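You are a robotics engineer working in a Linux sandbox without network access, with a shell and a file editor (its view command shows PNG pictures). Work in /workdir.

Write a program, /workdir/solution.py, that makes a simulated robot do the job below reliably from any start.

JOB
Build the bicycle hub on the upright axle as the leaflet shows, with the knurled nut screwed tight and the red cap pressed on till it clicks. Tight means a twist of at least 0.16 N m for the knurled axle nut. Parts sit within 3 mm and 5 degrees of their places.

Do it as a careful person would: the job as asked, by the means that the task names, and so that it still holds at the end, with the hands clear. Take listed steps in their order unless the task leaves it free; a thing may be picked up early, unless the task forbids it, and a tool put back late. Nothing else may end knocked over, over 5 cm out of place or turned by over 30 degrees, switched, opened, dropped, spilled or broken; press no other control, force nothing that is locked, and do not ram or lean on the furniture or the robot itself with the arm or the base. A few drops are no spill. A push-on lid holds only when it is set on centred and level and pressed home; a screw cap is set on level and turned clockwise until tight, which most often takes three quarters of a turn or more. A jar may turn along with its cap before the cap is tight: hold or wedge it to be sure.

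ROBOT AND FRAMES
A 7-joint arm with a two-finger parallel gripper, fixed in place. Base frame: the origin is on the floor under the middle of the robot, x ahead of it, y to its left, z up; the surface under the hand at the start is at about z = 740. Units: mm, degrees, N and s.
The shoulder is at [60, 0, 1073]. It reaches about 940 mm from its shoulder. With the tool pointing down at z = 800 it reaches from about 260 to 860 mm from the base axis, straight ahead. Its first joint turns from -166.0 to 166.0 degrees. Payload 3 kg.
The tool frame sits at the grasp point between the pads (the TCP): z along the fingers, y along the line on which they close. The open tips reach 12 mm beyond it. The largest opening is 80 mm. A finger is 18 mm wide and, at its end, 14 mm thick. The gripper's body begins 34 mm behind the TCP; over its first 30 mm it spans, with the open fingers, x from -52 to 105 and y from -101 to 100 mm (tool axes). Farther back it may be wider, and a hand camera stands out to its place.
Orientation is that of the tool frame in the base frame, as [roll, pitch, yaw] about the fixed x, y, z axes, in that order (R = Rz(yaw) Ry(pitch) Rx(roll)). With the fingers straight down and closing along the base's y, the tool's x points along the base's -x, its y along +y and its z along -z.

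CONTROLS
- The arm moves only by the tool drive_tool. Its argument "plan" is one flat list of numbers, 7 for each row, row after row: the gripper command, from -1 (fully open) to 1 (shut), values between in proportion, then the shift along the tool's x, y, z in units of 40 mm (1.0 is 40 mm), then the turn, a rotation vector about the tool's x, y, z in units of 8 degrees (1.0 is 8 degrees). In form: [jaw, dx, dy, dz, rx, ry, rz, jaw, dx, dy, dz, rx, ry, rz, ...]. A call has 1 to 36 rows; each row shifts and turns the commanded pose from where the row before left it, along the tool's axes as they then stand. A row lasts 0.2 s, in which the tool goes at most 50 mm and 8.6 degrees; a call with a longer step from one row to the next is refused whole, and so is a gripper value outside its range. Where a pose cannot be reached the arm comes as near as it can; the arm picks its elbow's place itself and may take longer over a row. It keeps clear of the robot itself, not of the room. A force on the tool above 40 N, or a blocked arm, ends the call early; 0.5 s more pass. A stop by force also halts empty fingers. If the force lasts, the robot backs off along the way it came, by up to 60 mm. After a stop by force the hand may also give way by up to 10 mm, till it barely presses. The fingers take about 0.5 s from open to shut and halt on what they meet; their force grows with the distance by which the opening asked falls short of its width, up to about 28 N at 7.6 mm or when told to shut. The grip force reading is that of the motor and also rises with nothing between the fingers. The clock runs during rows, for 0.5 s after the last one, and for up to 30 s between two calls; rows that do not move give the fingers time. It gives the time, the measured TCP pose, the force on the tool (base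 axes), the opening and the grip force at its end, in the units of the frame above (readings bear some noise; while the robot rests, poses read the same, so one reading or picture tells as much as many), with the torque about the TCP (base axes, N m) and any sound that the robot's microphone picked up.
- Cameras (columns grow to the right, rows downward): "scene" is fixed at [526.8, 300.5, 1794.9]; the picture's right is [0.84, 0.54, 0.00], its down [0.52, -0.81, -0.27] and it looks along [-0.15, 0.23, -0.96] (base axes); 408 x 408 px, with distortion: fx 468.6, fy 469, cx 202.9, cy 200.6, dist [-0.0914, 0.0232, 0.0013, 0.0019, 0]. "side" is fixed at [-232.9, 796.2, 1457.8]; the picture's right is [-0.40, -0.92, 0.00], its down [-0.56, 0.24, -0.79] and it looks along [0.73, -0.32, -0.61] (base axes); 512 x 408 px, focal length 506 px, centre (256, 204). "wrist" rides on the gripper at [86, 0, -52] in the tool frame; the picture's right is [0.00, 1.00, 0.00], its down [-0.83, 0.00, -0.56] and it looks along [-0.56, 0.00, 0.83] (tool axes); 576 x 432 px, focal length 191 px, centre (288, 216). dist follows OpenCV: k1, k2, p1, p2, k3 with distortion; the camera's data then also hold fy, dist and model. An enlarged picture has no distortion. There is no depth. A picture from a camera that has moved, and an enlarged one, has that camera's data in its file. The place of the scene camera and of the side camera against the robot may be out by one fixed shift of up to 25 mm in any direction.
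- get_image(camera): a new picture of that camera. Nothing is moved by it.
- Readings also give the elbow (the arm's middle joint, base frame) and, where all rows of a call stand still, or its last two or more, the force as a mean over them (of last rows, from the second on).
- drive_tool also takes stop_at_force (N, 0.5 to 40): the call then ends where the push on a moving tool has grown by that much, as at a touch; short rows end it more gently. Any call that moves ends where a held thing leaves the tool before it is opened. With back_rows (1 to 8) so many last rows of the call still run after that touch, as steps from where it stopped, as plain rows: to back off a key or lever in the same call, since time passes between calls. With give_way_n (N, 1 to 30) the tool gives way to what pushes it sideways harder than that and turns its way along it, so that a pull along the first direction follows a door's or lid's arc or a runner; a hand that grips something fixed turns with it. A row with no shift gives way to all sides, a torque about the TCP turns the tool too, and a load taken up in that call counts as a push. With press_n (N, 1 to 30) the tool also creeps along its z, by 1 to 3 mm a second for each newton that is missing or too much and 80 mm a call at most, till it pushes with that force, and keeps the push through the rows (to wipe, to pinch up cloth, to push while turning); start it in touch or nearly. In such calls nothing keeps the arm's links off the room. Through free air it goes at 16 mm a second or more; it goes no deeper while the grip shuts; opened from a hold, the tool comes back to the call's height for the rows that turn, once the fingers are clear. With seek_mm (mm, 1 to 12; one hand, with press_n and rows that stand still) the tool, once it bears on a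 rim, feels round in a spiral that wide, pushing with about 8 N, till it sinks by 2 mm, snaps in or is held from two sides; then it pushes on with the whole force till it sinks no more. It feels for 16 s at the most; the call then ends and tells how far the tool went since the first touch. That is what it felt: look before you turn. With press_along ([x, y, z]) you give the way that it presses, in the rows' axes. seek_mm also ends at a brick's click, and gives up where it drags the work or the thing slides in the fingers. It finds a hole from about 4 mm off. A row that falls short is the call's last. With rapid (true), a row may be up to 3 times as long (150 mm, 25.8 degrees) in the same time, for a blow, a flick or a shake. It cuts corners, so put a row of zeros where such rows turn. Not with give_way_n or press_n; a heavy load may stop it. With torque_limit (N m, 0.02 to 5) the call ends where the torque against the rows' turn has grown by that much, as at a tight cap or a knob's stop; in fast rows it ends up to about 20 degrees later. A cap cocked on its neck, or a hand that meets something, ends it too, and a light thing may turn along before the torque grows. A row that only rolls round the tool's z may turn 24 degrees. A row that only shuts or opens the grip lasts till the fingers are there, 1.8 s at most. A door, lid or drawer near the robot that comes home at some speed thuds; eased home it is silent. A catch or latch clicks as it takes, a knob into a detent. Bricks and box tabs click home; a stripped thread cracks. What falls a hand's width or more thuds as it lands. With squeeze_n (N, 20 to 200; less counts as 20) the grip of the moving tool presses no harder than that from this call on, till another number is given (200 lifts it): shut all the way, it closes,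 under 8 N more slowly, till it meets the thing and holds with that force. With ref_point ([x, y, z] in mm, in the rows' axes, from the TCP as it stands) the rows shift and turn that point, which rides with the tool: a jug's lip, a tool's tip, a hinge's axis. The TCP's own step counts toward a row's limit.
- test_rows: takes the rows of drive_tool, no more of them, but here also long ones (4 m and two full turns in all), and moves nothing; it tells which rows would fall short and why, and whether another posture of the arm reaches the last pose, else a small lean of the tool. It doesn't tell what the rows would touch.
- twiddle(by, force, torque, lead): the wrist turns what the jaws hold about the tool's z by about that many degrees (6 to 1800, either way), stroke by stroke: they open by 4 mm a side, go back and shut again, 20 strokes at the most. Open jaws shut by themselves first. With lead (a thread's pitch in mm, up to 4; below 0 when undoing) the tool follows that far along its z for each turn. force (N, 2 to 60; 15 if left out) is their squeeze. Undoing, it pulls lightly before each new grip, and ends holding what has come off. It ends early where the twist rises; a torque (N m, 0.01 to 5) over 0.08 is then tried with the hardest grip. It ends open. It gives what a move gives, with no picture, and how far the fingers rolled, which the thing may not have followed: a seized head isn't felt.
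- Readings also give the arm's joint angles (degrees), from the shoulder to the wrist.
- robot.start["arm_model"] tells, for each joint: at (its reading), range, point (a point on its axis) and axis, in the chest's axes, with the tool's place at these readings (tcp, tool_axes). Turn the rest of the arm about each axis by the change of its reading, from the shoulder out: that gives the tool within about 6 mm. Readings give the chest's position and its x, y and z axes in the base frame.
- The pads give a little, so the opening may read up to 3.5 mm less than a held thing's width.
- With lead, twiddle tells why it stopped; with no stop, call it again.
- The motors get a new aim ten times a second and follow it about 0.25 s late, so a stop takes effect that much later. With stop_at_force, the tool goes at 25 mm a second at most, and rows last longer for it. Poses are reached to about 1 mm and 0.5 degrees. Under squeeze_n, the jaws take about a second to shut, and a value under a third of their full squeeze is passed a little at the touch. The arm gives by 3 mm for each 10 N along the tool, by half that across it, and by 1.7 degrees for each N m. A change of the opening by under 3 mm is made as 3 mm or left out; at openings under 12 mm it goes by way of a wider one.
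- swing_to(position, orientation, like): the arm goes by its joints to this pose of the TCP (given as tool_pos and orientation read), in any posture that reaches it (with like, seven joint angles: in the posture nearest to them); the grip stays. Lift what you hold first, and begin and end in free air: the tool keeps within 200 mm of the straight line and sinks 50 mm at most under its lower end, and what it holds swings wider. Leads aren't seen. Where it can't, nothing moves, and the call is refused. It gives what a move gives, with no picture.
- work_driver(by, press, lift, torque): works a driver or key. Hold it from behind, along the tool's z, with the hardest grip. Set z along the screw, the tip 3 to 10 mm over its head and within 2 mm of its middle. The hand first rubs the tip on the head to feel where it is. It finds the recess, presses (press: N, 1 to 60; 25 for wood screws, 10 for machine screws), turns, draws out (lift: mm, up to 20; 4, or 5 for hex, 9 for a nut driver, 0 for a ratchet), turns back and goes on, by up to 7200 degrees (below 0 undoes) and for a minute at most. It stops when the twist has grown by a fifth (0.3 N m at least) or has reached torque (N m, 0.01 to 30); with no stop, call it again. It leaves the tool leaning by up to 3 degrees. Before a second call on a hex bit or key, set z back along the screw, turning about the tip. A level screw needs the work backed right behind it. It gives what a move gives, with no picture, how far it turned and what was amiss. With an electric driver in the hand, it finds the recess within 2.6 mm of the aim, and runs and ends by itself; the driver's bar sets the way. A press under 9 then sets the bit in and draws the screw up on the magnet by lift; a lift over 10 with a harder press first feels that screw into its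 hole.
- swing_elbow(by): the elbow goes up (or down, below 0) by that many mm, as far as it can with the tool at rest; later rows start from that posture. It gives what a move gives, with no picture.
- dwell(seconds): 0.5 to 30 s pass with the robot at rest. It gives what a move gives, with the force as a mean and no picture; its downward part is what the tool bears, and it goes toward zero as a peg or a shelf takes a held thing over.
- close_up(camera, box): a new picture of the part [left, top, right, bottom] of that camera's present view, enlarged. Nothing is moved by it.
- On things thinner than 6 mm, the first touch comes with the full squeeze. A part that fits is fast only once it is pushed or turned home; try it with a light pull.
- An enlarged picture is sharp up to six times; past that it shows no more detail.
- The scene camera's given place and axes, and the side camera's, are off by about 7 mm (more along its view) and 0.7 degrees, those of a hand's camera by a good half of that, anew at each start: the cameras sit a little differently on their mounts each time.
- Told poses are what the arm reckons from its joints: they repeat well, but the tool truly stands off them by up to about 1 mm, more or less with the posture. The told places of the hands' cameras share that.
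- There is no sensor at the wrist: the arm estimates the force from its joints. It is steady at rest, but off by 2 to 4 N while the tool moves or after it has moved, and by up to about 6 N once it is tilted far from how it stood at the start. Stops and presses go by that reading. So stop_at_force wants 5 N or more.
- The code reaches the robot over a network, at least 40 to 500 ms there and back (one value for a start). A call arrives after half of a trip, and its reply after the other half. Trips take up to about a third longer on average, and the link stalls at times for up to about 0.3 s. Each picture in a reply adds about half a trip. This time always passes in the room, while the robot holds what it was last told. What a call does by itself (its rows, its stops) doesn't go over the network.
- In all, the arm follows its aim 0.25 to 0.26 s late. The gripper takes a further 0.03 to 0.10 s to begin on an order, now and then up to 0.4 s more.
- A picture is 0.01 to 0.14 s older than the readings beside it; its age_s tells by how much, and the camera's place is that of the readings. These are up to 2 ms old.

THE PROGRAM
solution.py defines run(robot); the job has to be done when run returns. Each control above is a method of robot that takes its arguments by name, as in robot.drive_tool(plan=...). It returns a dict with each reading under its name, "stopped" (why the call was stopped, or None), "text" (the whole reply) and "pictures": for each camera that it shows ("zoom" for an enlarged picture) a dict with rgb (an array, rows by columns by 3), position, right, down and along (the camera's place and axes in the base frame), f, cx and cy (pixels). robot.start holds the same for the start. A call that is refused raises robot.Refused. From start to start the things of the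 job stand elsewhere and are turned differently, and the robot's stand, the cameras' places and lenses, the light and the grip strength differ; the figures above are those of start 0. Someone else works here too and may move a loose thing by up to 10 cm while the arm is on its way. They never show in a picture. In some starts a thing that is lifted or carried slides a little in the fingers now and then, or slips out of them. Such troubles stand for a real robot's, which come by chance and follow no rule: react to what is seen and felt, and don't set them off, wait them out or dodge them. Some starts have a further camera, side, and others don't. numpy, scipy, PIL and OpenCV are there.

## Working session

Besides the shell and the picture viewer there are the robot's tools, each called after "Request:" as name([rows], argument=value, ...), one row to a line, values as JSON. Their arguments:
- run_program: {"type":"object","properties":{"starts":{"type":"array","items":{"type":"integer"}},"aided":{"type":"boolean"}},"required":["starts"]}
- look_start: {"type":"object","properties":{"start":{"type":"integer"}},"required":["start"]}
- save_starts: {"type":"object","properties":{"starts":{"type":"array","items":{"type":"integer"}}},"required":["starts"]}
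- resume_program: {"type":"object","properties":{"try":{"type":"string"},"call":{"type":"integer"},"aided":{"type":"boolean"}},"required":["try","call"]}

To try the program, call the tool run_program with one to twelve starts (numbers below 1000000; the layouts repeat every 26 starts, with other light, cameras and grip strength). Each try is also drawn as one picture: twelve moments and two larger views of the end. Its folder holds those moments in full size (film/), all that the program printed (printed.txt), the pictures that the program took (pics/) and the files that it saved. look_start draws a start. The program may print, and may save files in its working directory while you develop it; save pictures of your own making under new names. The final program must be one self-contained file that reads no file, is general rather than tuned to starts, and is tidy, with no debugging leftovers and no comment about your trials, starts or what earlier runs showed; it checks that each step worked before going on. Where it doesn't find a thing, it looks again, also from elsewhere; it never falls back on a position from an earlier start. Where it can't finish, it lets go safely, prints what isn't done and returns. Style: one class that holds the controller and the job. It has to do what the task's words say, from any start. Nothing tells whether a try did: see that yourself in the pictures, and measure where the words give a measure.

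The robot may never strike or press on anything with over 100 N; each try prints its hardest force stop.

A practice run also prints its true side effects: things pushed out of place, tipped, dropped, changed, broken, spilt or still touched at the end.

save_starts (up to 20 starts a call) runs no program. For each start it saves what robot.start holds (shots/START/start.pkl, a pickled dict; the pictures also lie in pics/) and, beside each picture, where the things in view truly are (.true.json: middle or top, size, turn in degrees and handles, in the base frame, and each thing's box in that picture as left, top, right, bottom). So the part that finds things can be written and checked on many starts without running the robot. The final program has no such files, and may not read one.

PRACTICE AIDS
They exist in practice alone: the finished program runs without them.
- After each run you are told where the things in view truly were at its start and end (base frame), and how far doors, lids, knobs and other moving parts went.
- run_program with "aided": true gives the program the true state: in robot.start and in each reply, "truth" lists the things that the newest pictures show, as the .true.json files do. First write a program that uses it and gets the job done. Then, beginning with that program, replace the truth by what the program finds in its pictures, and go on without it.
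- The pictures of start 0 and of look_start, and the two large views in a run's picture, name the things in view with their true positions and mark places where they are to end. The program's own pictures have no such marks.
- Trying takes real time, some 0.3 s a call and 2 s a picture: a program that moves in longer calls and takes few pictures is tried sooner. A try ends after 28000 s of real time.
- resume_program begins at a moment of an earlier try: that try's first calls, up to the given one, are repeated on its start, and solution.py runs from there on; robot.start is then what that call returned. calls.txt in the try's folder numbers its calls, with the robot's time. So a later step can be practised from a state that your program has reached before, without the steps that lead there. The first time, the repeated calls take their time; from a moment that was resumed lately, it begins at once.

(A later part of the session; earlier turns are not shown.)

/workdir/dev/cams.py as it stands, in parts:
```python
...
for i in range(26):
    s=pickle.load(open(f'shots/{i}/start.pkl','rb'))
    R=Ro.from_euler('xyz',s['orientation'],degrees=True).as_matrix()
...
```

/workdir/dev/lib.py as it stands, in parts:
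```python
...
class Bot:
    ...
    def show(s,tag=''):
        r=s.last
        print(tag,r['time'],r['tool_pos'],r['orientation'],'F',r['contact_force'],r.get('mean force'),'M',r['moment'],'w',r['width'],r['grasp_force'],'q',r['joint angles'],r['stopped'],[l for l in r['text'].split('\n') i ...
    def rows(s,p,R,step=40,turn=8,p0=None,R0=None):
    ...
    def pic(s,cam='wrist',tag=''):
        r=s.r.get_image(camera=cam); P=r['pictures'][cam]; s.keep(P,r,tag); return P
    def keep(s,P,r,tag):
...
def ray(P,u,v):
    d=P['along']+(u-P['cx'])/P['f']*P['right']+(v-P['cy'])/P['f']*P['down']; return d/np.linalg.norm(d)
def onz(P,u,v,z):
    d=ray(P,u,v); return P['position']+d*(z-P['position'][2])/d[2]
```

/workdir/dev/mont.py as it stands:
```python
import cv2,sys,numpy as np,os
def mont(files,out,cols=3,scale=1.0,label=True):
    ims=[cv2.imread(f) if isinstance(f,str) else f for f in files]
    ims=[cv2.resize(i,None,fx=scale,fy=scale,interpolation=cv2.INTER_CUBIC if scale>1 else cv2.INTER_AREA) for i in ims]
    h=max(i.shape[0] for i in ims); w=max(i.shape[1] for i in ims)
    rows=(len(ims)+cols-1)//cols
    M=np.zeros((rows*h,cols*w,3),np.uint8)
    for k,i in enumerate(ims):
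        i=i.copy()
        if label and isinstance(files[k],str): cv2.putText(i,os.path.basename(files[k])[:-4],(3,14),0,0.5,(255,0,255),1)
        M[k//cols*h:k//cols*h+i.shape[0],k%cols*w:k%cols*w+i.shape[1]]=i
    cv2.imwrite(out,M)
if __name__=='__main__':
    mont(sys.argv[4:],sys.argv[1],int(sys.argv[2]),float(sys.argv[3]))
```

Request:
run_program(starts=[1], aided=true)

```text
start 1: the program ran to its end; ended at 51 s after 46 calls; force stops 0; side effects: none; picture: runs/004_start1/film.png
truly, at the start (base frame, mm): axle spacer middle [473.0, 161.0, 746.0], turned -6.0 degrees; sealed bearing middle [676.0, 76.0, 744.0], turned -44.0 degrees; hub shell middle [597.0, 375.0, 776.0], turned -23.0 degrees; sealed bearing middle [383.0, -118.0, 744.0], turned -2.0 degrees; axle spacer middle [627.0, -35.0, 746.0], turned -148.0 degrees; knurled axle nut middle [552.0, 188.0, 746.0], turned 153.0 degrees; axle end cap middle [538.0, -24.0, 747.0], turned -144.0 degrees
truly, at the end (base frame, mm): axle spacer middle [473.0, 161.0, 746.0], turned -6.0 degrees; sealed bearing middle [676.0, 76.0, 744.0], turned -44.0 degrees; hub shell middle [597.0, 375.0, 776.0], turned -23.0 degrees; sealed bearing middle [383.0, -118.0, 744.0], turned -2.0 degrees; axle spacer middle [627.0, -35.0, 746.0], turned -148.0 degrees; knurled axle nut middle [552.0, 188.0, 746.0], turned 153.0 degrees; axle end cap middle [538.0, -24.0, 747.0], turned -144.0 degrees; leaflet middle [867.0, -7.0, 873.0], turned -96.0 degrees
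a 1.8 [504.4, 78.5, 1000.0] [-180.0, -0.2, 179.9] F [0.0, -0.4, 0.9] None M [0.07, 0.09, 0.02] w 80.1 0.1 q [6.3, -10.9, 3.7, 142.2, 1.0, 48.9, 9.4] None []
a2 2.7 [505.2, 77.7, 1000.4] [-180.0, 0.0, 179.9] F [-0.3, -0.3, 0.4] None M [0.02, 0.14, -0.05] w 80.1 0.0 q [6.2, -11.0, 3.6, 142.3, 0.9, 48.7, 9.3] None []
a3 3.8 [505.2, 77.7, 1000.4] [-180.0, 0.0, 179.9] F [-0.4, -0.3, 0.3] [-0.39, -0.27, 0.28] M [0.03, 0.14, -0.05] w 80.1 0.1 q [6.2, -11.0, 3.6, 142.3, 0.9, 48.7, 9.3] None []
b 5.8 [545.5, 78.0, 939.3] [180.0, 0.2, -179.5] F [-0.3, -1.0, -0.1] [0.3, -0.82, -0.32] M [0.21, 0.05, 0.06] w 80.1 0.1 q [5.7, 1.8, 3.4, 138.0, -0.2, 40.0, 8.8] None []
grip 8.7 [545.5, 78.0, 939.4] [180.0, 0.2, -179.5] F [-0.3, -1.0, -0.2] [-0.26, -0.94, -0.07] M [0.22, 0.05, 0.06] w 40.0 0.0 q [5.7, 1.8, 3.4, 138.1, -0.2, 40.0, 8.8] None []
grip 10.4 [545.5, 78.0, 939.4] [180.0, 0.2, -179.5] F [-0.3, -0.9, -0.1] [-0.28, -0.92, -0.07] M [0.22, 0.05, 0.06] w 20.0 0.0 q [5.7, 1.8, 3.4, 138.0, -0.2, 40.0, 8.8] None []
grip 12.2 [545.5, 78.0, 939.4] [180.0, 0.2, -179.5] F [-0.2, -0.9, 0.0] [-0.28, -0.92, -0.04] M [0.21, 0.05, 0.07] w 0.0 22.5 q [5.7, 1.8, 3.4, 138.0, -0.2, 40.0, 8.8] None []
axle spacer 19.0 [472.5, 161.3, 929.9] [-179.8, -0.2, 179.8] F [0.3, 1.1, 0.7] [0.09, 1.22, 0.26] M [-0.14, 0.03, -0.02] w 80.1 0.2 q [11.1, -4.3, 10.4, 147.3, 1.2, 37.2, 20.7] None []
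hub shell 24.3 [596.7, 374.4, 845.8] [-179.9, 0.0, -179.8] F [-0.2, 0.4, 0.5] [-0.15, 0.6, 0.21] M [-0.02, 0.02, 0.09] w 80.1 0.1 q [23.0, 35.9, 12.9, 102.9, -11.3, 42.4, 41.8] None []
sealed bearing 31.7 [382.5, -118.9, 813.9] [-180.0, -0.1, -180.0] F [0.6, 0.9, 0.4] [0.86, 0.67, -0.13] M [0.03, 0.03, -0.13] w 80.1 0.0 q [-3.4, 4.0, -15.3, 165.4, 5.3, 10.9, -23.9] None []
axle spacer 38.8 [627.3, -33.9, 929.1] [-180.0, -0.1, -180.0] F [0.2, 0.1, 0.1] [0.17, 0.18, -0.02] M [0.03, 0.09, -0.03] w 80.1 0.0 q [3.5, 14.3, -7.1, 122.5, 2.5, 43.4, -5.2] None []
knurled axle nut 45.0 [552.0, 188.2, 930.2] [-180.0, -0.1, -180.0] F [-0.3, -1.0, -0.1] [-0.39, -0.98, -0.54] M [0.2, 0.01, 0.02] w 80.1 0.1 q [16.9, 8.1, 4.0, 131.2, -0.8, 40.8, 21.5] None []
axle end cap 49.8 [537.7, -23.9, 930.3] [-180.0, -0.1, -180.0] F [-1.4, -0.5, 0.6] [-0.91, -0.41, 0.39] M [0.09, -0.19, 0.03] w 80.1 0.0 q [4.7, 1.0, -7.5, 140.7, 0.2, 38.4, -3.0] None []
```

```bash
cd /workdir; ls runs/004_start1 runs/004_start1/pics | head -80 | tr '\n' ' '; python3 dev/mont.py dev/a.png 3 1.0 runs/004_start1/pics/00[1-9]_*.png;  python3 dev/mont.py dev/b.png 3 1.0 runs/004_start1/pics/01[01]_zoom.png runs/004_start1/pics/01[4-9]_*.png
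```

```text
runs/004_start1: calls.txt film film.png log.pkl pics printed.txt solution.py  runs/004_start1/pics: 000_scene.json 000_scene.png 000_side.json 000_side.png 000_wrist.json 000_wrist.png 004_wrist.json 004_wrist.png 005_zoom.json 005_zoom.png 008_wrist.json 008_wrist.png 009_zoom.json 009_zoom.png 010_zoom.json 010_zoom.png 011_zoom.json 011_zoom.png 012_zoom.json 012_zoom.png 014_zoom.json 014_zoom.png 016_zoom.json 016_zoom.png 019_zoom.json 019_zoom.png 021_zoom.json 021_zoom.png 022_side.json 022_side.png 023_scene.json 023_scene.png 027_zoom.json 027_zoom.png 032_zoom.json 032_zoom.png 038_zoom.json 038_zoom.png 043_zoom.json 043_zoom.png 048_zoom.json 048_zoom.png 052_zoom.json 052_zoom.png 
```

View /workdir/dev/a.png

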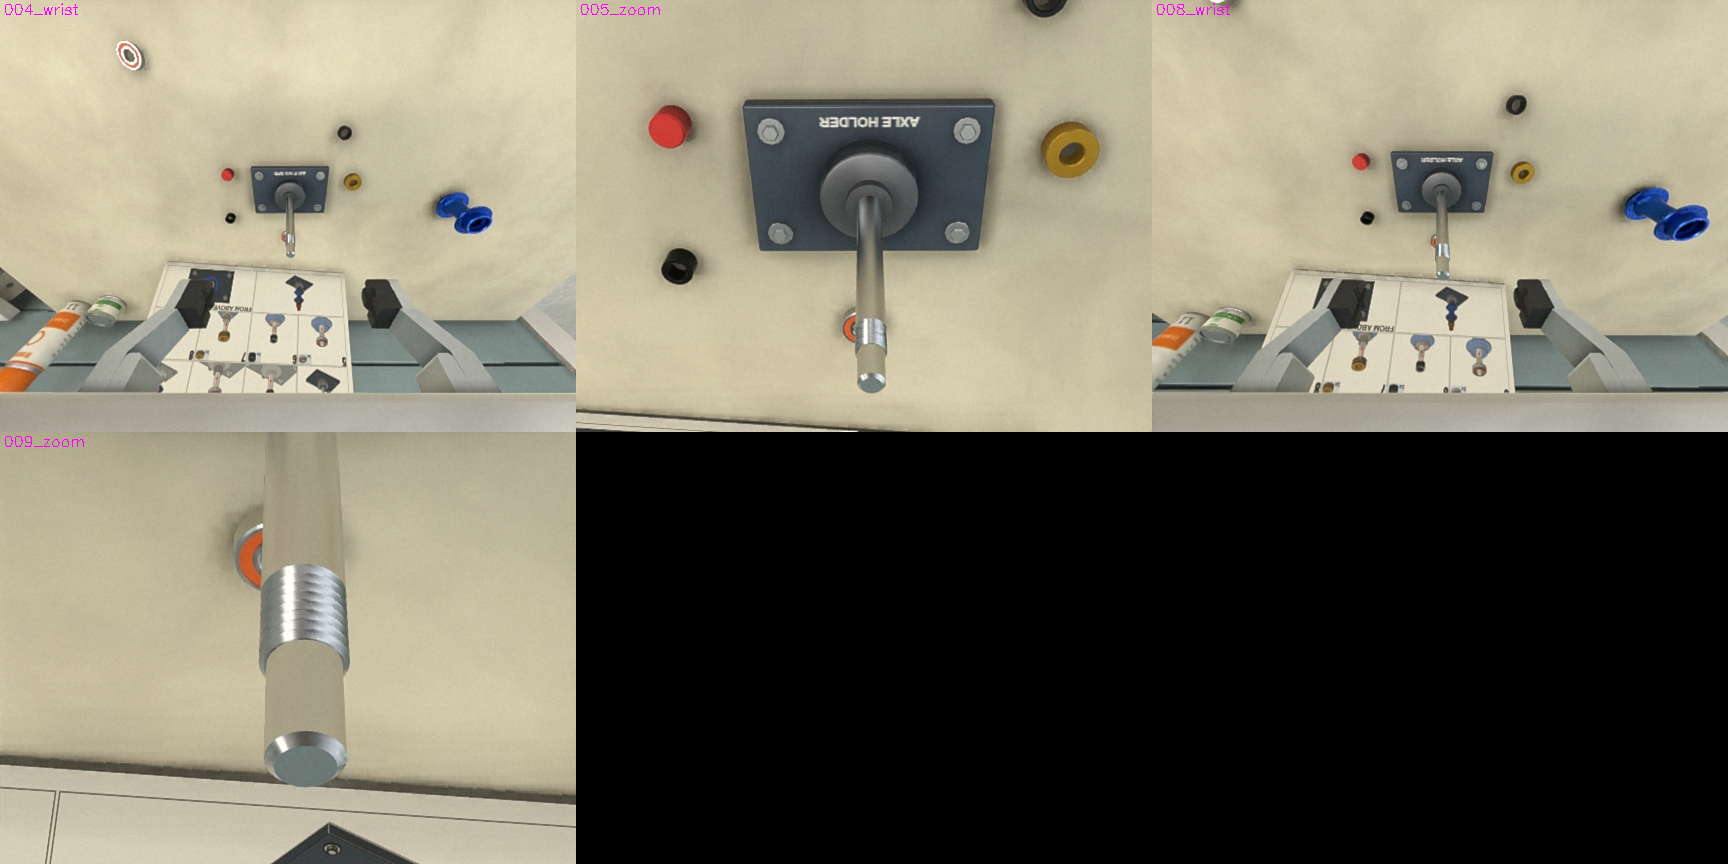

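View /workdir/dev/b.png

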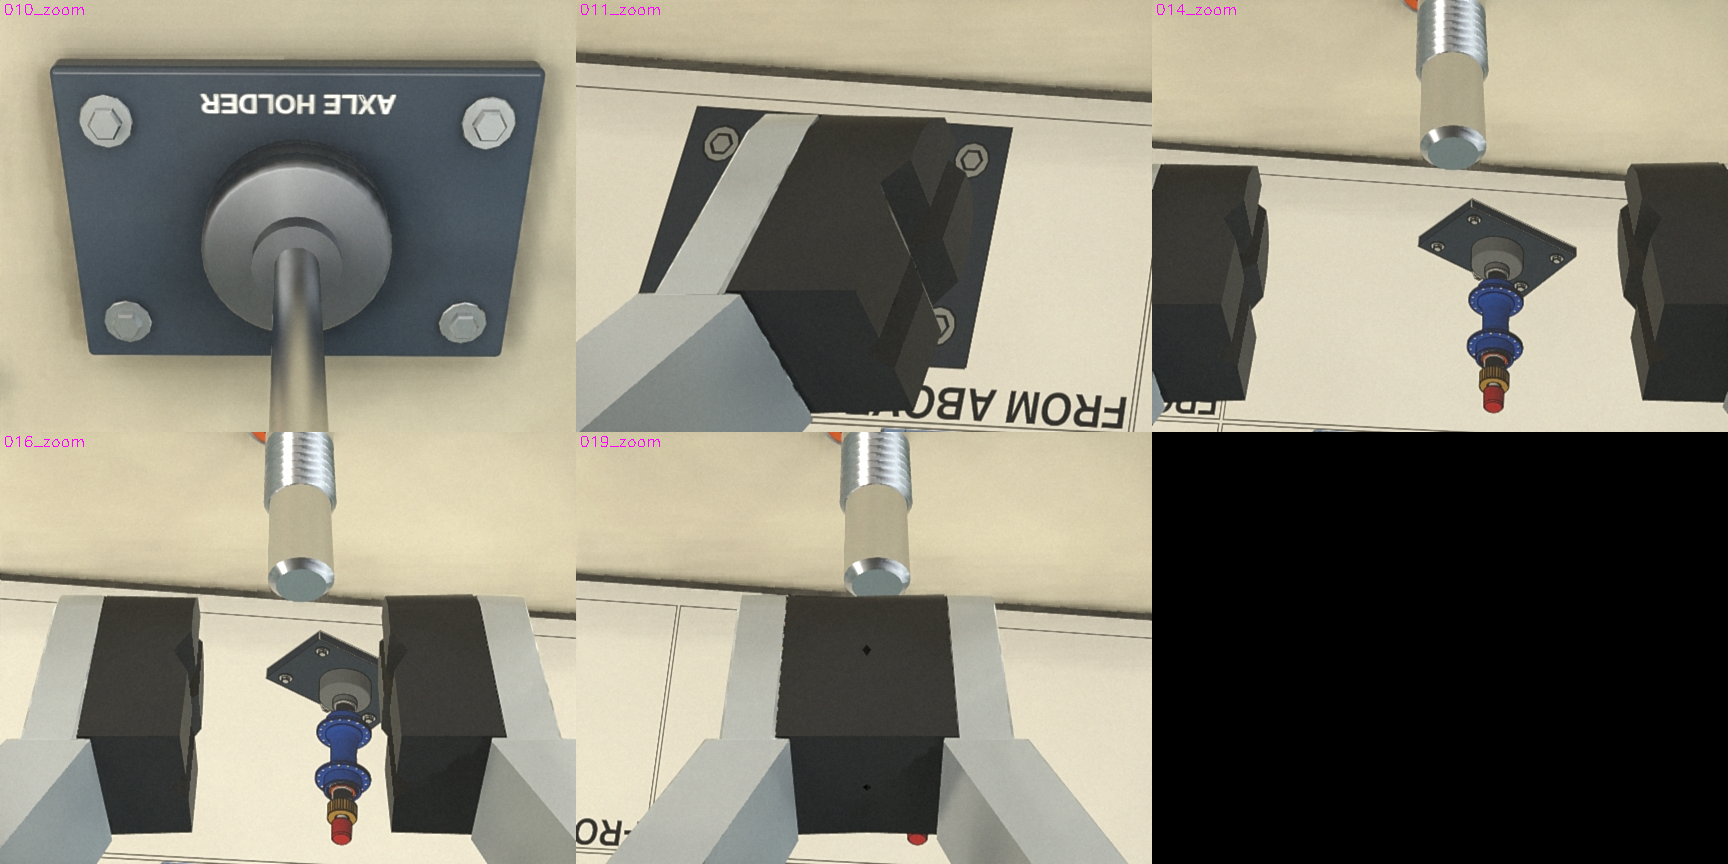

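```bash
cd /workdir; python3 dev/mont.py dev/a.png 3 0.9 runs/004_start1/pics/0{27,32,38,43,48,52}_zoom.png runs/004_start1/pics/022_side.png runs/004_start1/pics/023_scene.png runs/004_start1/pics/021_zoom.png
```

```text
(no output)
```

View /workdir/dev/a.png

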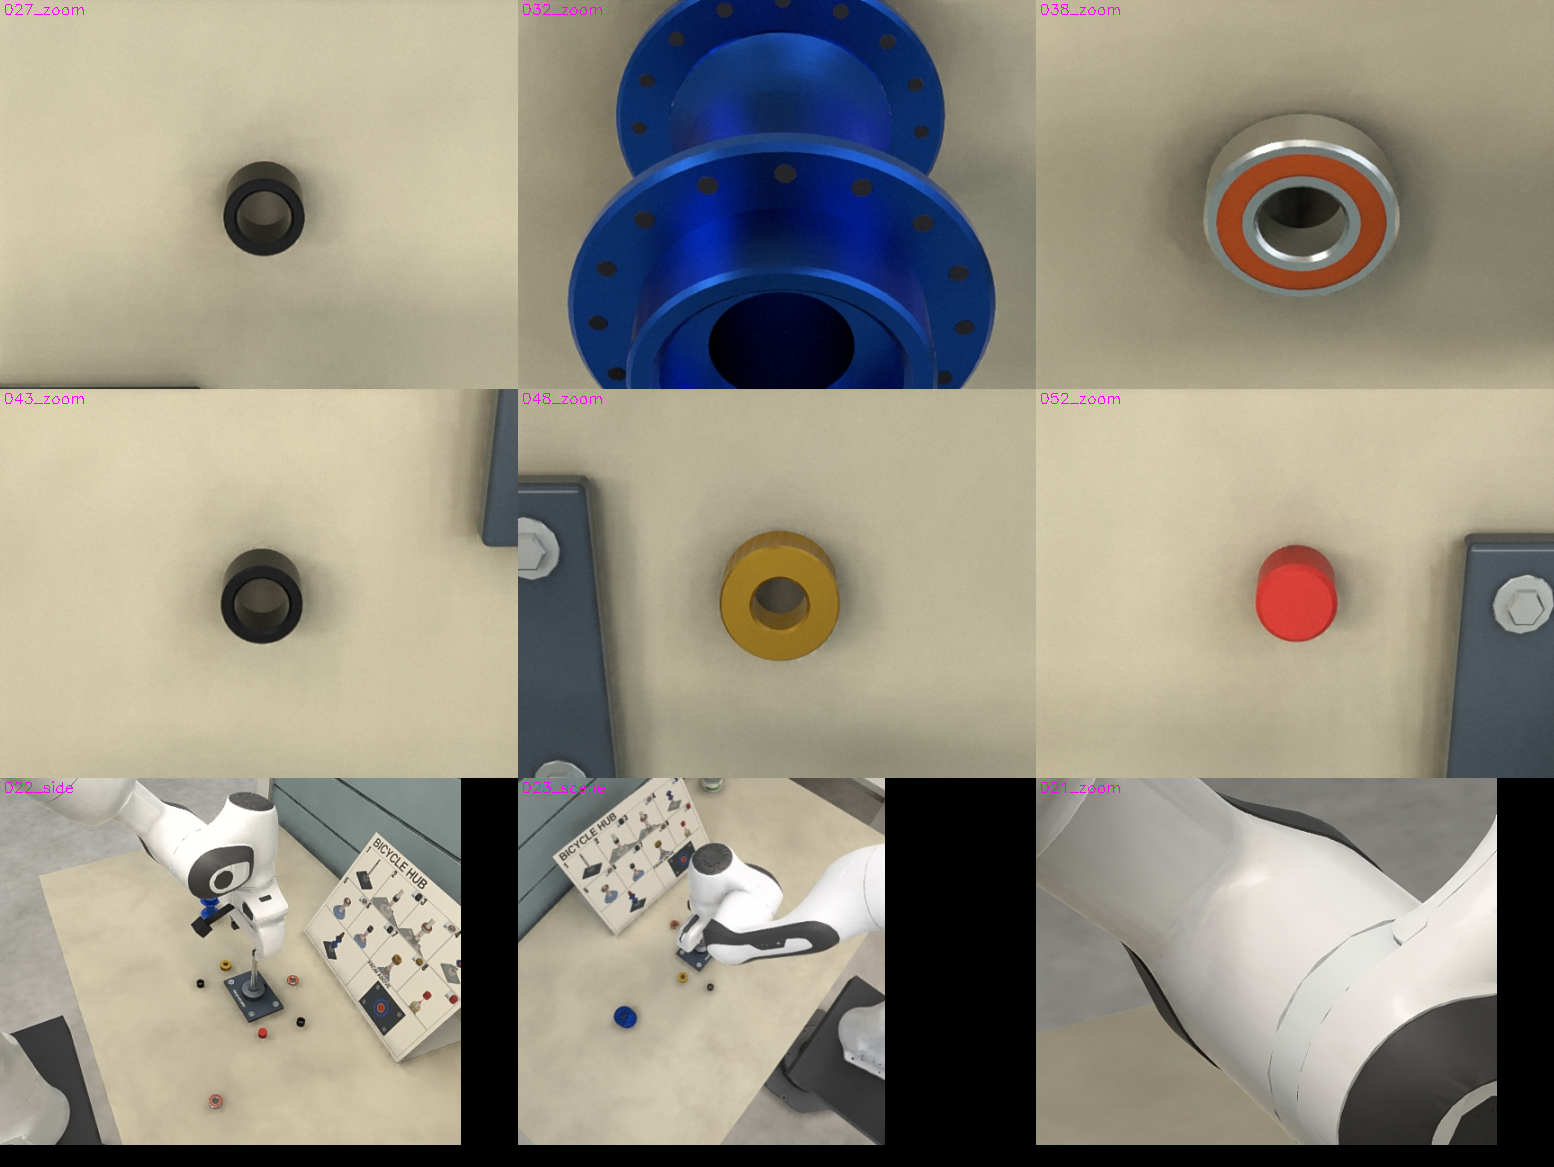

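```bash
cd /workdir; python3 - <<'E'
import pickle,sys,glob,json
sys.path.insert(0,'dev')
from lib import *
L=pickle.load(open('runs/004_start1/log.pkl','rb'))
for i,P in enumerate(L):
    print(i,P['tag'],P['f'],P['cx'],P['cy'],P['R'].T@(P['position']-P['p']),P['R'].T@P['along']*100,[t for t in P['truth'] if t['name']=='leaflet'], len(P['truth']))
names=set()
for f in glob.glob('shots/*/pics/*.true.json'):
    for t in json.load(open(f))['things']: names.add(t['name'])
print(names)
# rectified views
ims=[]
for i in range(26):
    s=pickle.load(open(f'shots/{i}/start.pkl','rb')); P=s['pictures']['scene']
    T=json.load(open(f'shots/{i}/pics/000_scene.true.json'))['things']
    c=onz(P,204,204,740)
    g=np.arange(-500,500,3.5); X,Y=np.meshgrid(g,g)
    W=np.stack([c[0]-Y,c[1]-X,X*0+740],-1); d=W-P['position']; z=d@P['along']; x=d@P['right']/z; y=d@P['down']/z
    r2=x*x+y*y; k=1+P['dist'][0]*r2+P['dist'][1]*r2*r2
    im=cv2.remap(P['rgb'],(P['cx']+P['f']*x*k).astype('f4'),(P['cy']+P['fy']*y*k).astype('f4'),1)[:,:,::-1].copy()
    cv2.putText(im,str(i),(5,25),0,0.8,(0,255,255),2); ims.append(im)
from mont import mont
mont(ims[9:],'dev/a.png',6,1.0)
E
```

```text
0  191.0 288.0 216.0 [ 87.    -0.05 -51.5 ] [-56.29   0.07  82.65] [{'name': 'leaflet', 'centre': [867.0, -7.0, 873.0], 'size': [420.0, 193.0, 265.0], 'yaw': -96.0, 'tilt': 0, 'foot_top_z': [740.0, 1005.0]}] 8
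1  611.3 287.0 259.2 [ 87.    -0.05 -51.4 ] [-56.29   0.07  82.65] [{'name': 'leaflet', 'centre': [867.0, -7.0, 873.0], 'size': [420.0, 193.0, 265.0], 'yaw': -96.0, 'tilt': 0, 'foot_top_z': [740.0, 1005.0]}] 8
2  191.0 288.0 216.0 [ 86.82   0.36 -52.  ] [-56.22   0.04  82.7 ] [{'name': 'leaflet', 'centre': [867.0, -7.0, 873.0], 'size': [420.0, 193.0, 265.0], 'yaw': -96.0, 'tilt': 0, 'foot_top_z': [740.0, 1005.0]}] 8
3  1146.3 289.2 -31.8 [ 86.82   0.36 -52.  ] [-56.24   0.04  82.69] [{'name': 'leaflet', 'centre': [867.0, -7.0, 873.0], 'size': [420.0, 193.0, 265.0], 'yaw': -96.0, 'tilt': 0, 'foot_top_z': [740.0, 1005.0]}] 8
4  917.0 288.5 372.0 [ 86.82   0.36 -52.  ] [-56.24   0.04  82.69] [{'name': 'leaflet', 'centre': [867.0, -7.0, 873.0], 'size': [420.0, 193.0, 265.0], 'yaw': -96.0, 'tilt': 0, 'foot_top_z': [740.0, 1005.0]}] 8
5  1146.3 828.0 -264.0 [ 86.82   0.36 -52.1 ] [-56.24   0.04  82.69] [{'name': 'leaflet', 'centre': [867.0, -7.0, 873.0], 'size': [420.0, 193.0, 265.0], 'yaw': -96.0, 'tilt': 0, 'foot_top_z': [740.0, 1005.0]}] 8
6  1146.3 -252.0 -264.0 [ 86.82   0.36 -52.  ] [-56.23   0.04  82.69] [{'name': 'leaflet', 'centre': [867.0, -7.0, 873.0], 'size': [420.0, 193.0, 265.0], 'yaw': -96.0, 'tilt': 0, 'foot_top_z': [740.0, 1005.0]}] 8
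7  917.0 288.0 -139.2 [ 86.82   0.36 -51.9 ] [-56.23   0.04  82.7 ] [{'name': 'leaflet', 'centre': [867.0, -7.0, 873.0], 'size': [420.0, 193.0, 265.0], 'yaw': -96.0, 'tilt': 0, 'foot_top_z': [740.0, 1005.0]}] 8
8  917.0 288.0 -139.2 [ 86.82   0.36 -51.9 ] [-56.23   0.04  82.7 ] [{'name': 'leaflet', 'centre': [867.0, -7.0, 873.0], 'size': [420.0, 193.0, 265.0], 'yaw': -96.0, 'tilt': 0, 'foot_top_z': [740.0, 1005.0]}] 8
9  917.0 288.0 -139.2 [ 86.82   0.36 -51.9 ] [-56.23   0.04  82.7 ] [{'name': 'leaflet', 'centre': [867.0, -7.0, 873.0], 'size': [420.0, 193.0, 265.0], 'yaw': -96.0, 'tilt': 0, 'foot_top_z': [740.0, 1005.0]}] 8
10  2026.2 536.5 782.0 [ 284.13 -523.12 -585.8 ] [-29.98  60.68  73.62] [{'name': 'leaflet', 'centre': [867.0, -7.0, 873.0], 'size': [420.0, 193.0, 265.0], 'yaw': -96.0, 'tilt': 0, 'foot_top_z': [740.0, 1005.0]}] 8
11  476.8 256.0 204.0 [ 284.13 -523.12 -585.8 ] [-29.98  60.68  73.62] [{'name': 'leaflet', 'centre': [867.0, -7.0, 873.0], 'size': [420.0, 193.0, 265.0], 'yaw': -96.0, 'tilt': 0, 'foot_top_z': [740.0, 1005.0]}] 8
12  405.3 202.9 200.6 [ 190.65  284.4  -823.37] [-19.11 -24.82  94.97] [{'name': 'leaflet', 'centre': [867.0, -7.0, 873.0], 'size': [420.0, 193.0, 265.0], 'yaw': -96.0, 'tilt': 0, 'foot_top_z': [740.0, 1005.0]}] 8
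13 axle spacer 1146.3 286.2 496.8 [ 86.78  -0.28 -51.6 ] [-56.29   0.11  82.65] [{'name': 'leaflet', 'centre': [867.0, -7.0, 873.0], 'size': [420.0, 193.0, 265.0], 'yaw': -96.0, 'tilt': 0, 'foot_top_z': [740.0, 1005.0]}] 8
14 hub shell 1146.3 282.6 187.8 [ 86.6    0.11 -51.5 ] [-56.29   0.07  82.65] [] 7
15 sealed bearing 1146.3 281.4 186.0 [ 86.69  -0.1  -51.35] [-56.3   -0.03  82.64] [] 7
16 axle spacer 1146.3 293.4 500.4 [ 86.79  -0.3  -51.45] [-56.29   0.02  82.65] [{'name': 'leaflet', 'centre': [867.0, -7.0, 873.0], 'size': [420.0, 193.0, 265.0], 'yaw': -96.0, 'tilt': 0, 'foot_top_z': [740.0, 1005.0]}] 8
17 knurled axle nut 1146.3 289.2 501.0 [ 86.89   0.   -51.35] [-56.31   0.02  82.63] [{'name': 'leaflet', 'centre': [867.0, -7.0, 873.0], 'size': [420.0, 193.0, 265.0], 'yaw': -96.0, 'tilt': 0, 'foot_top_z': [740.0, 1005.0]}] 8
18 axle end cap 1146.3 288.6 498.0 [ 86.59   0.1  -51.55] [-56.29   0.02  82.65] [{'name': 'leaflet', 'centre': [867.0, -7.0, 873.0], 'size': [420.0, 193.0, 265.0], 'yaw': -96.0, 'tilt': 0, 'foot_top_z': [740.0, 1005.0]}] 8
{'knurled axle nut', 'sealed bearing', 'axle spacer', 'axle end cap', 'hub shell'}
```

View /workdir/dev/a.png

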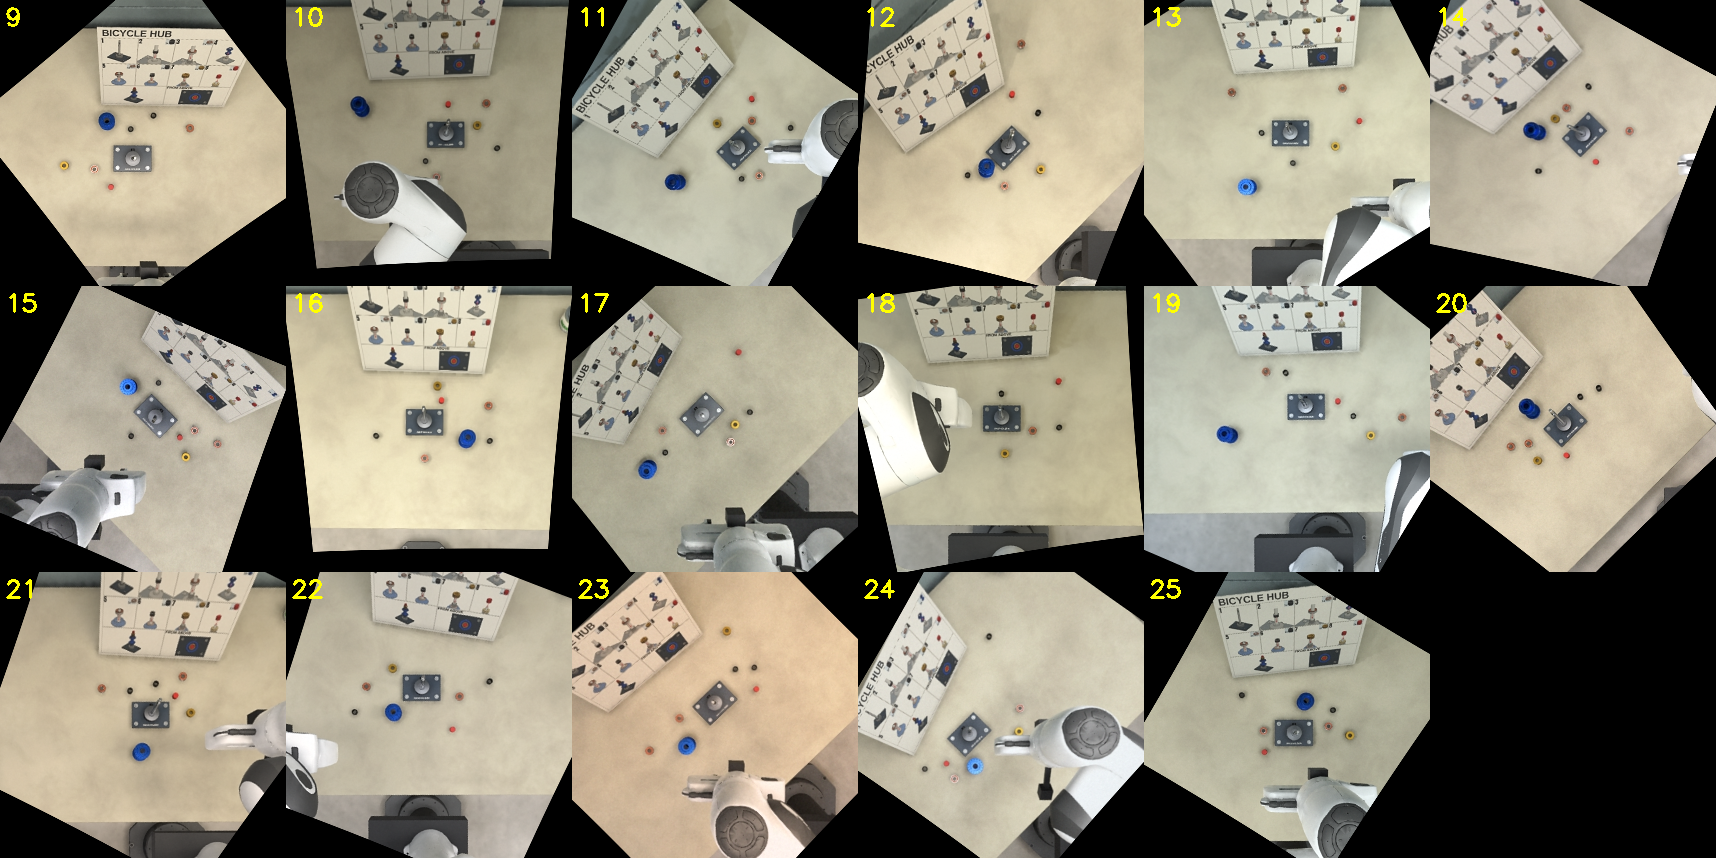

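```bash
cd /workdir; python3 - <<'E'
import pickle,sys
sys.path.insert(0,'dev')
from lib import *
L=pickle.load(open('runs/004_start1/log.pkl','rb'))
def tri(obs):
    A=np.zeros((3,3)); b=np.zeros(3)
    for P,u,v in obs:
        d=ray(P,u,v); M=np.eye(3)-np.outer(d,d); A+=M; b+=M@P['position']
    return np.linalg.solve(A,b)
P=L[4]
for z in (748,750):
  print([onz(P,u,v,z) for u,v in [(105,121),(489,123),(128,321),(463,322)]])
  print([onz(P,u,v,z) for u,v in [(51,70),(546,74),(89,354),(502,356)]])
print('boss',onz(P,202,243,770),onz(P,392,243,770),onz(P,251,268,775),onz(P,343,268,775))
print('tip',tri([(L[1],871-576,383),(L[3],305,765-432)]))
for z in (900,905,910,915): print(z,onz(L[3],305,765-432,z),onz(L[3],264,760-432,z-2),onz(L[3],347,760-432,z-2),onz(L[3],274,765-432,z),onz(L[3],337,765-432,z))
E
```

```text
[array([543.05,  28.95, 748.  ]), array([542.91, 132.9 , 748.  ]), array([606.21,  29.37, 748.  ]), array([605.92, 133.08, 748.  ])]
[array([529.49,  16.25, 748.  ]), array([529.65, 146.16, 748.  ]), array([618.5,  15.9, 748. ]), array([618.45, 146.92, 748.  ])]
[array([542.35,  29.35, 750.  ]), array([542.21, 132.44, 750.  ]), array([604.99,  29.77, 750.  ]), array([604.7 , 132.63, 750.  ])]
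[array([528.91,  16.75, 750.  ]), array([529.07, 145.6 , 750.  ]), array([617.19,  16.41, 750.  ]), array([617.13, 146.35, 750.  ])]
boss [568.43  55.67 770.  ] [568.1 106.3 770. ] [573.18  68.81 775.  ] [573.03  93.19 775.  ]
tip [567.9   80.34 905.76]
900 [575.28  80.52 900.  ] [576.91  75.43 898.  ] [576.85  85.83 898.  ] [575.3  76.7 900. ] [575.26  84.46 900.  ]
905 [568.87  80.36 905.  ] [570.54  75.55 903.  ] [570.49  85.39 903.  ] [568.89  76.75 905.  ] [568.85  84.08 905.  ]
910 [562.45  80.2  910.  ] [564.17  75.66 908.  ] [564.12  84.95 908.  ] [562.47  76.8  910.  ] [562.43  83.7  910.  ]
915 [556.03  80.04 915.  ] [557.81  75.78 913.  ] [557.76  84.5  913.  ] [556.05  76.85 915.  ] [556.02  83.33 915.  ]
```

```bash
cd /workdir; cat > dev/vis1.py <<'E'
import numpy as np, cv2
TABLE=740.0
def project(pic,points):
    d=np.asarray(points,float)-pic['position']
    z=np.maximum(d@pic['along'],1e-3)
    x,y=d@pic['right']/z,d@pic['down']/z
    if 'dist' in pic:
        k1,k2,p1,p2,k3=pic['dist']; r2=np.minimum(x*x+y*y,4.0)
        k=1+r2*(k1+r2*(k2+r2*k3))
        x,y=x*k+2*p1*x*y+p2*(r2+2*x*x),y*k+p1*(r2+2*y*y)+2*p2*x*y
    return np.stack([pic['cx']+pic['f']*x,pic['cy']+pic.get('fy',pic['f'])*y],-1)
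def sample(image,uv,border=cv2.BORDER_REPLICATE):
    uv=(np.clip(uv,-1e4,1e4)-0.5).astype(np.float32)
    return cv2.remap(image,uv[...,0],uv[...,1],cv2.INTER_LINEAR,borderMode=border)
def inside(pic,uv,margin=0):
    h,w=pic['rgb'].shape[:2]
    return (uv[...,0]>margin)&(uv[...,0]<w-margin)&(uv[...,1]>margin)&(uv[...,1]<h-margin)
BOLTS=np.array([[-32,-52],[-32,52],[32,52],[32,-52]],float)
def turn2(deg):
    a=np.radians(deg); return np.array([[np.cos(a),-np.sin(a)],[np.sin(a),np.cos(a)]])
def find_plates(pic,z=749):
    res=2.5
    xs,ys=np.arange(0,1100,res),np.arange(-1000,1000,res)
    grid=np.stack(np.broadcast_arrays(xs[:,None],ys[None,:],z),-1)
    uv=project(pic,grid)
    grey=sample(np.log(pic['rgb'].astype(np.float32)[...,:2].mean(2)+20),uv)
    seen=inside(pic,uv,10)
    g=np.arange(-38,39)*res; cell=np.stack(np.meshgrid(g,g,indexing='ij'),-1)
    best=np.zeros(grey.shape,np.float32); angle=np.zeros(grey.shape)
    for yaw in range(-90,90,6):
        q=np.abs(cell@turn2(yaw))
        out=np.maximum(q[...,0]-45,q[...,1]-65); bolt=np.hypot(q[...,0]-32,q[...,1]-52)
        def mean(m): return cv2.filter2D(grey,-1,(m/m.sum()).astype(np.float32))
        face=mean((out<-2)&(bolt>9)&(np.hypot(q[...,0],q[...,1])>30))
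        rim=mean((out>5)&(out<15))
        near=mean((bolt>9)&(bolt<13)&(out<0))
        spot=cv2.GaussianBlur(grey,(0,0),1.0)
        heads=np.min([np.roll(spot,-np.round(turn2(yaw)@b/res).astype(int),(0,1)) for b in BOLTS],0)
        score=np.minimum(np.minimum(rim-face,heads-near),heads-face)*seen
        angle[score>best]=yaw; best=np.maximum(best,score)
    found=[]
    for _ in range(3):
        i,j=np.unravel_index(best.argmax(),best.shape)
        found.append((float(best[i,j]),xs[i],ys[j],angle[i,j]))
        cv2.circle(best,(int(j),int(i)),24,0,-1)
    return found
if __name__=='__main__':
    import pickle,time
    for i in range(26):
        s=pickle.load(open(f'shots/{i}/start.pkl','rb')); t=time.time()
        print(i,' | '.join(' '.join('%.2f(%d,%d,%d)'%f for f in find_plates(s['pictures'][c])[:2]) for c in ('scene','side','wrist')),'%.1fs'%(time.time()-t))
E
python3 dev/vis1.py
```

```text
0 0.37(482,482,42) 0.21(622,602,-90) | 0.28(480,497,42) 0.28(340,682,-90) | 0.34(455,497,48) 0.31(1087,-125,-54) 4.2s
1 0.56(582,65,0) 0.22(840,-140,-18) | 0.39(580,85,0) 0.36(417,977,72) | 0.39(575,82,0) 0.25(830,-112,36) 4.2s
2 0.35(497,525,42) 0.20(700,600,72) | 0.38(0,420,-30) 0.27(727,672,-72) | 0.25(405,715,-12) 0.24(1065,570,-90) 4.4s
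3 0.50(552,480,48) 0.24(615,482,-42) | 0.27(170,-85,-72) 0.20(590,510,66) | 0.24(1097,62,48) 0.24(785,550,18) 4.4s
4 0.32(672,275,42) 0.26(1097,725,-42) | 0.43(1095,-342,42) 0.31(755,365,-48) | 0.34(1085,-400,-54) 0.29(1087,577,54) 4.4s
5 0.52(605,-62,0) 0.33(1087,-590,-90) | 0.42(632,-60,0) 0.37(1092,145,-66) | 0.28(1085,-175,-54) 0.25(432,-15,-90) 4.4s
6 0.39(462,-432,-48) 0.32(1090,-490,-48) | 0.37(35,-985,-72) 0.37(577,-717,-72) | 0.25(570,-955,6) 0.22(590,-667,0) 4.4s
7 0.50(795,72,0) 0.36(1065,-32,-54) | 0.43(795,85,0) 0.37(1057,-47,30) | 0.33(760,82,-90) 0.28(1090,342,54) 4.4s
8 0.59(577,440,0) 0.21(905,612,-90) | 0.30(145,-35,-90) 0.24(157,25,-72) | 0.34(1085,245,18) 0.32(1095,-410,-36) 4.3s
9 0.51(625,120,0) 0.46(1070,22,0) | 0.37(625,117,0) 0.36(330,752,66) | 0.34(617,135,0) 0.32(1097,815,72) 4.4s
10 0.58(572,220,0) 0.21(1025,462,84) | 0.43(570,217,0) 0.25(837,197,12) | 0.39(572,227,0) 0.32(747,540,84) 4.4s
11 0.44(440,495,42) 0.21(667,592,72) | 0.31(450,485,48) 0.29(725,592,84) | 0.27(707,632,0) 0.27(1095,-170,-48) 4.4s
12 0.33(462,477,48) 0.27(1095,540,-42) | 0.33(705,595,72) 0.29(1095,805,6) | 0.35(402,605,72) 0.34(1077,562,84) 4.4s
13 0.58(560,100,0) 0.20(825,-10,12) | 0.32(575,100,0) 0.28(365,202,-90) | 0.41(575,77,0) 0.25(1087,297,54) 4.3s
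14 0.37(515,502,42) 0.27(735,985,72) | 0.35(517,475,42) 0.29(1092,790,0) | 0.29(1095,-390,-48) 0.24(1095,520,36) 4.3s
15 0.37(417,-457,-48) 0.28(35,-130,-78) | 0.33(507,-715,-78) 0.31(580,-412,-72) | 0.24(420,-447,-48) 0.23(1070,-482,-90) 4.2s
16 0.61(707,-30,0) 0.19(920,-130,6) | 0.36(725,-22,0) 0.30(690,-185,0) | 0.21(132,167,72) 0.19(767,-132,-72) 4.6s
17 0.42(527,410,48) 0.40(5,407,78) | 0.26(357,670,-72) 0.25(715,625,72) | 0.28(522,422,42) 0.26(750,575,-84) 4.2s
18 0.49(577,10,0) 0.28(582,257,12) | 0.43(592,25,0) 0.35(1085,-65,-90) | 0.62(1090,-265,42) 0.45(572,20,0) 4.3s
19 0.62(602,25,0) 0.35(1087,420,-90) | 0.37(610,22,0) 0.36(1072,235,6) | 0.35(1057,-155,-90) 0.29(1087,560,0) 4.4s
20 0.29(397,580,42) 0.25(1097,565,-48) | 0.59(30,377,78) 0.35(0,430,12) | 0.52(1087,985,-48) 0.34(1097,232,48) 4.5s
21 0.55(550,225,0) 0.20(992,295,-18) | 0.40(550,215,0) 0.29(370,-790,78) | 0.38(575,232,0) 0.26(1087,-362,-54) 4.5s
22 0.58(640,47,0) 0.20(860,-102,0) | 0.47(627,50,0) 0.29(877,-82,0) | 0.34(617,35,0) 0.28(1092,-77,-18) 4.4s
23 0.59(570,470,42) 0.28(1087,642,-72) | 0.32(390,635,-90) 0.28(1095,882,54) | 0.32(1085,590,54) 0.31(552,452,42) 4.3s
24 0.39(410,535,48) 0.27(227,310,-18) | 0.33(265,520,-18) 0.27(415,545,42) | 0.33(420,532,42) 0.28(677,635,-18) 4.3s
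25 0.59(622,22,0) 0.18(855,-75,-72) | 0.31(745,-67,78) 0.31(1087,-555,0) | 0.43(1042,310,36) 0.39(1045,-365,-42) 4.3s
```

```bash
cd /workdir; cat > dev/vis2.py <<'E'
import sys; sys.path.insert(0,'/workdir/dev')
from vis1 import *
from itertools import permutations
def top_view(pic,image,centre,half,res,z):
    xs=centre[0]+np.arange(-half[0],half[0]+res,res); ys=centre[1]+np.arange(-half[1],half[1]+res,res)
    uv=project(pic,np.stack(np.broadcast_arrays(xs[:,None],ys[None,:],z),-1))
    return sample(image,uv),inside(pic,uv,2),xs,ys
def lightness(pic): return np.log(pic['rgb'].astype(np.float32)[...,:2].mean(2)+20)
def find_plate(pic,centre=(550,0),half=(550,900),res=1.5,z=750):
    grey,seen,xs,ys=top_view(pic,lightness(pic),centre,half,res,z)
    g=np.arange(-int(13/res),int(13/res)+1)*res; X,Y=np.meshgrid(g,g); r=np.hypot(X,Y); a=np.arctan2(Y,X)
    def mean(m): return cv2.filter2D(grey,-1,(m/m.sum()).astype(np.float32))
    spot=mean(r<5)-np.max([mean((r>8.5)&(r<11.5)&(np.cos(a-k*np.pi/3)>0.8)) for k in range(6)],0)
    spot*=seen
    i,j=np.nonzero((spot>0.08)&(spot>=cv2.dilate(spot,np.ones((int(12/res),)*2))))
    order=np.argsort(-spot[i,j])[:60]; i,j=i[order],j[order]
    pts=np.stack([xs[i],ys[j]],1); val=spot[i,j]
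    found=[]
    for m,n in permutations(range(len(pts)),2):
        d=pts[n]-pts[m]
        if abs(np.hypot(*d)-104)>6: continue
        yaw=np.degrees(np.arctan2(-d[0],d[1])); R=turn2(yaw)
        mid=(pts[m]+pts[n])/2+R@[32,0]
        dist=np.linalg.norm((mid+BOLTS@R.T)[:,None]-pts,axis=2)
        hit=dist.min(1)<6
        if hit.sum()<3: continue
        def level(q):
            w=mid+np.array(q)@R.T
            return sample(grey,np.stack([(w[:,1]-ys[0])/res,(w[:,0]-xs[0])/res],-1)[None]+0.5)[0]
        face=level([[a,b] for a in(-16,0,16) for b in (-56,-44,44,56)])
        rim=level([[a,b] for a in(-30,0,30) for b in (-78,78)]+[[a,b] for a in(-58,58) for b in (-50,-25,25,50)])
        contrast=np.median(rim)-np.percentile(face,75)
        if contrast<0.3: continue
        found.append((val[dist.argmin(1)][hit].sum(),hit.sum(),contrast,*mid,(yaw+90)%180-90))
    found.sort(reverse=True); out=[]
    for f in found:
        if all(np.hypot(f[3]-o[3],f[4]-o[4])>20 for o in out): out.append(f)
    return out
if __name__=='__main__':
    import pickle,time
    for i in range(26):
        s=pickle.load(open(f'shots/{i}/start.pkl','rb')); t=time.time()
        print(i,' | '.join(' '.join('%.2f/%d/%.2f(%d,%d,%d)'%f for f in find_plate(s['pictures'][c])[:2]) for c in ('scene','side','wrist')),'%.1fs'%(time.time()-t))
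E
python3 dev/vis2.py
```

```text
0 2.68/4/0.64(484,483,45) | 1.23/3/0.66(479,499,45) | 2.06/4/0.78(454,497,46) 0.9s
1 2.10/4/0.70(583,64,0) | 1.64/3/0.65(582,83,0) | 1.54/4/0.77(576,82,0) 0.7s
2 2.35/4/0.74(497,524,45) | 1.54/4/0.71(506,546,45) |  0.8s
3 2.57/4/0.72(552,480,45) |  |  0.7s
4 2.41/4/0.75(674,274,45) | 1.34/3/0.71(689,289,45) | 1.55/4/0.79(659,281,44) 0.7s
5 2.41/4/0.77(608,-61,0) | 1.69/4/0.78(632,-61,0) | 0.78/3/0.75(615,-66,0) 0.8s
6 2.06/4/0.74(462,-432,-45) | 1.40/4/0.75(455,-435,-45) | 0.91/3/0.79(459,-414,-45) 0.8s
7 2.31/4/0.74(797,72,0) | 1.76/3/0.77(795,84,0) | 1.66/4/0.80(761,77,0) 0.7s
8 2.74/4/0.72(580,439,0) |  | 1.01/4/0.61(572,422,0) 0.8s
9 2.55/4/0.47(623,120,0) | 1.59/3/0.74(624,118,0) | 1.59/4/0.80(614,135,0) 0.7s
10 2.54/4/0.75(571,220,0) | 1.71/3/0.69(570,216,0) | 1.79/4/0.77(572,228,0) 0.7s
11 2.67/4/0.71(439,494,43) | 1.29/3/0.69(449,484,45) | 1.73/4/0.76(458,498,45) 0.8s
12 2.15/4/0.72(461,480,45) | 1.11/3/0.79(478,484,45) | 0.96/4/0.79(456,501,45) 0.65/3/0.85(444,551,-19) 0.7s
13 2.72/4/0.72(558,99,0) | 1.32/3/0.76(573,101,0) | 1.93/4/0.75(572,76,0) 0.8s
14 2.28/4/0.74(515,500,45) | 1.79/3/0.69(518,476,45) | 0.64/3/0.77(523,499,45) 0.8s
15 2.32/4/0.41(417,-458,-45) | 1.28/3/0.74(435,-455,-44) | 1.44/4/0.76(420,-446,-45) 0.93/3/0.82(492,-375,-46) 0.7s
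16 2.48/4/0.74(706,-29,0) | 1.47/3/0.69(726,-21,0) | 0.48/3/0.63(724,-17,0) 0.8s
17 2.51/4/0.40(527,410,45) | 1.56/4/0.72(529,413,44) | 1.29/4/0.74(523,422,44) 0.7s
18 2.49/4/0.77(577,9,0) | 1.88/4/0.68(591,24,0) | 1.57/4/0.76(572,20,0) 0.7s
19 2.90/4/0.71(601,25,0) | 1.59/3/0.77(611,21,0) | 0.88/3/0.76(626,24,0) 0.8s
20 2.29/4/0.77(397,582,45) | 1.47/3/0.67(384,588,45) | 1.20/4/0.66(390,572,43) 0.7s
21 2.38/4/0.76(551,225,0) | 1.31/3/0.69(551,217,0) | 1.42/4/0.79(575,232,0) 0.7s
22 2.65/4/0.73(641,47,0) | 1.66/3/0.73(629,49,0) | 1.62/4/0.75(613,36,0) 0.78/3/0.71(587,71,71) 0.8s
23 2.49/4/0.55(570,470,43) | 1.62/4/0.76(569,472,45) | 1.81/4/0.78(553,454,45) 1.09/3/0.48(484,530,40) 0.7s
24 2.44/4/0.64(411,534,45) | 1.51/3/0.68(416,544,44) | 1.74/4/0.79(421,532,44) 0.7s
25 2.52/4/0.61(623,20,0) | 1.25/3/0.65(627,23,0) | 1.61/4/0.74(622,19,0) 0.8s
```

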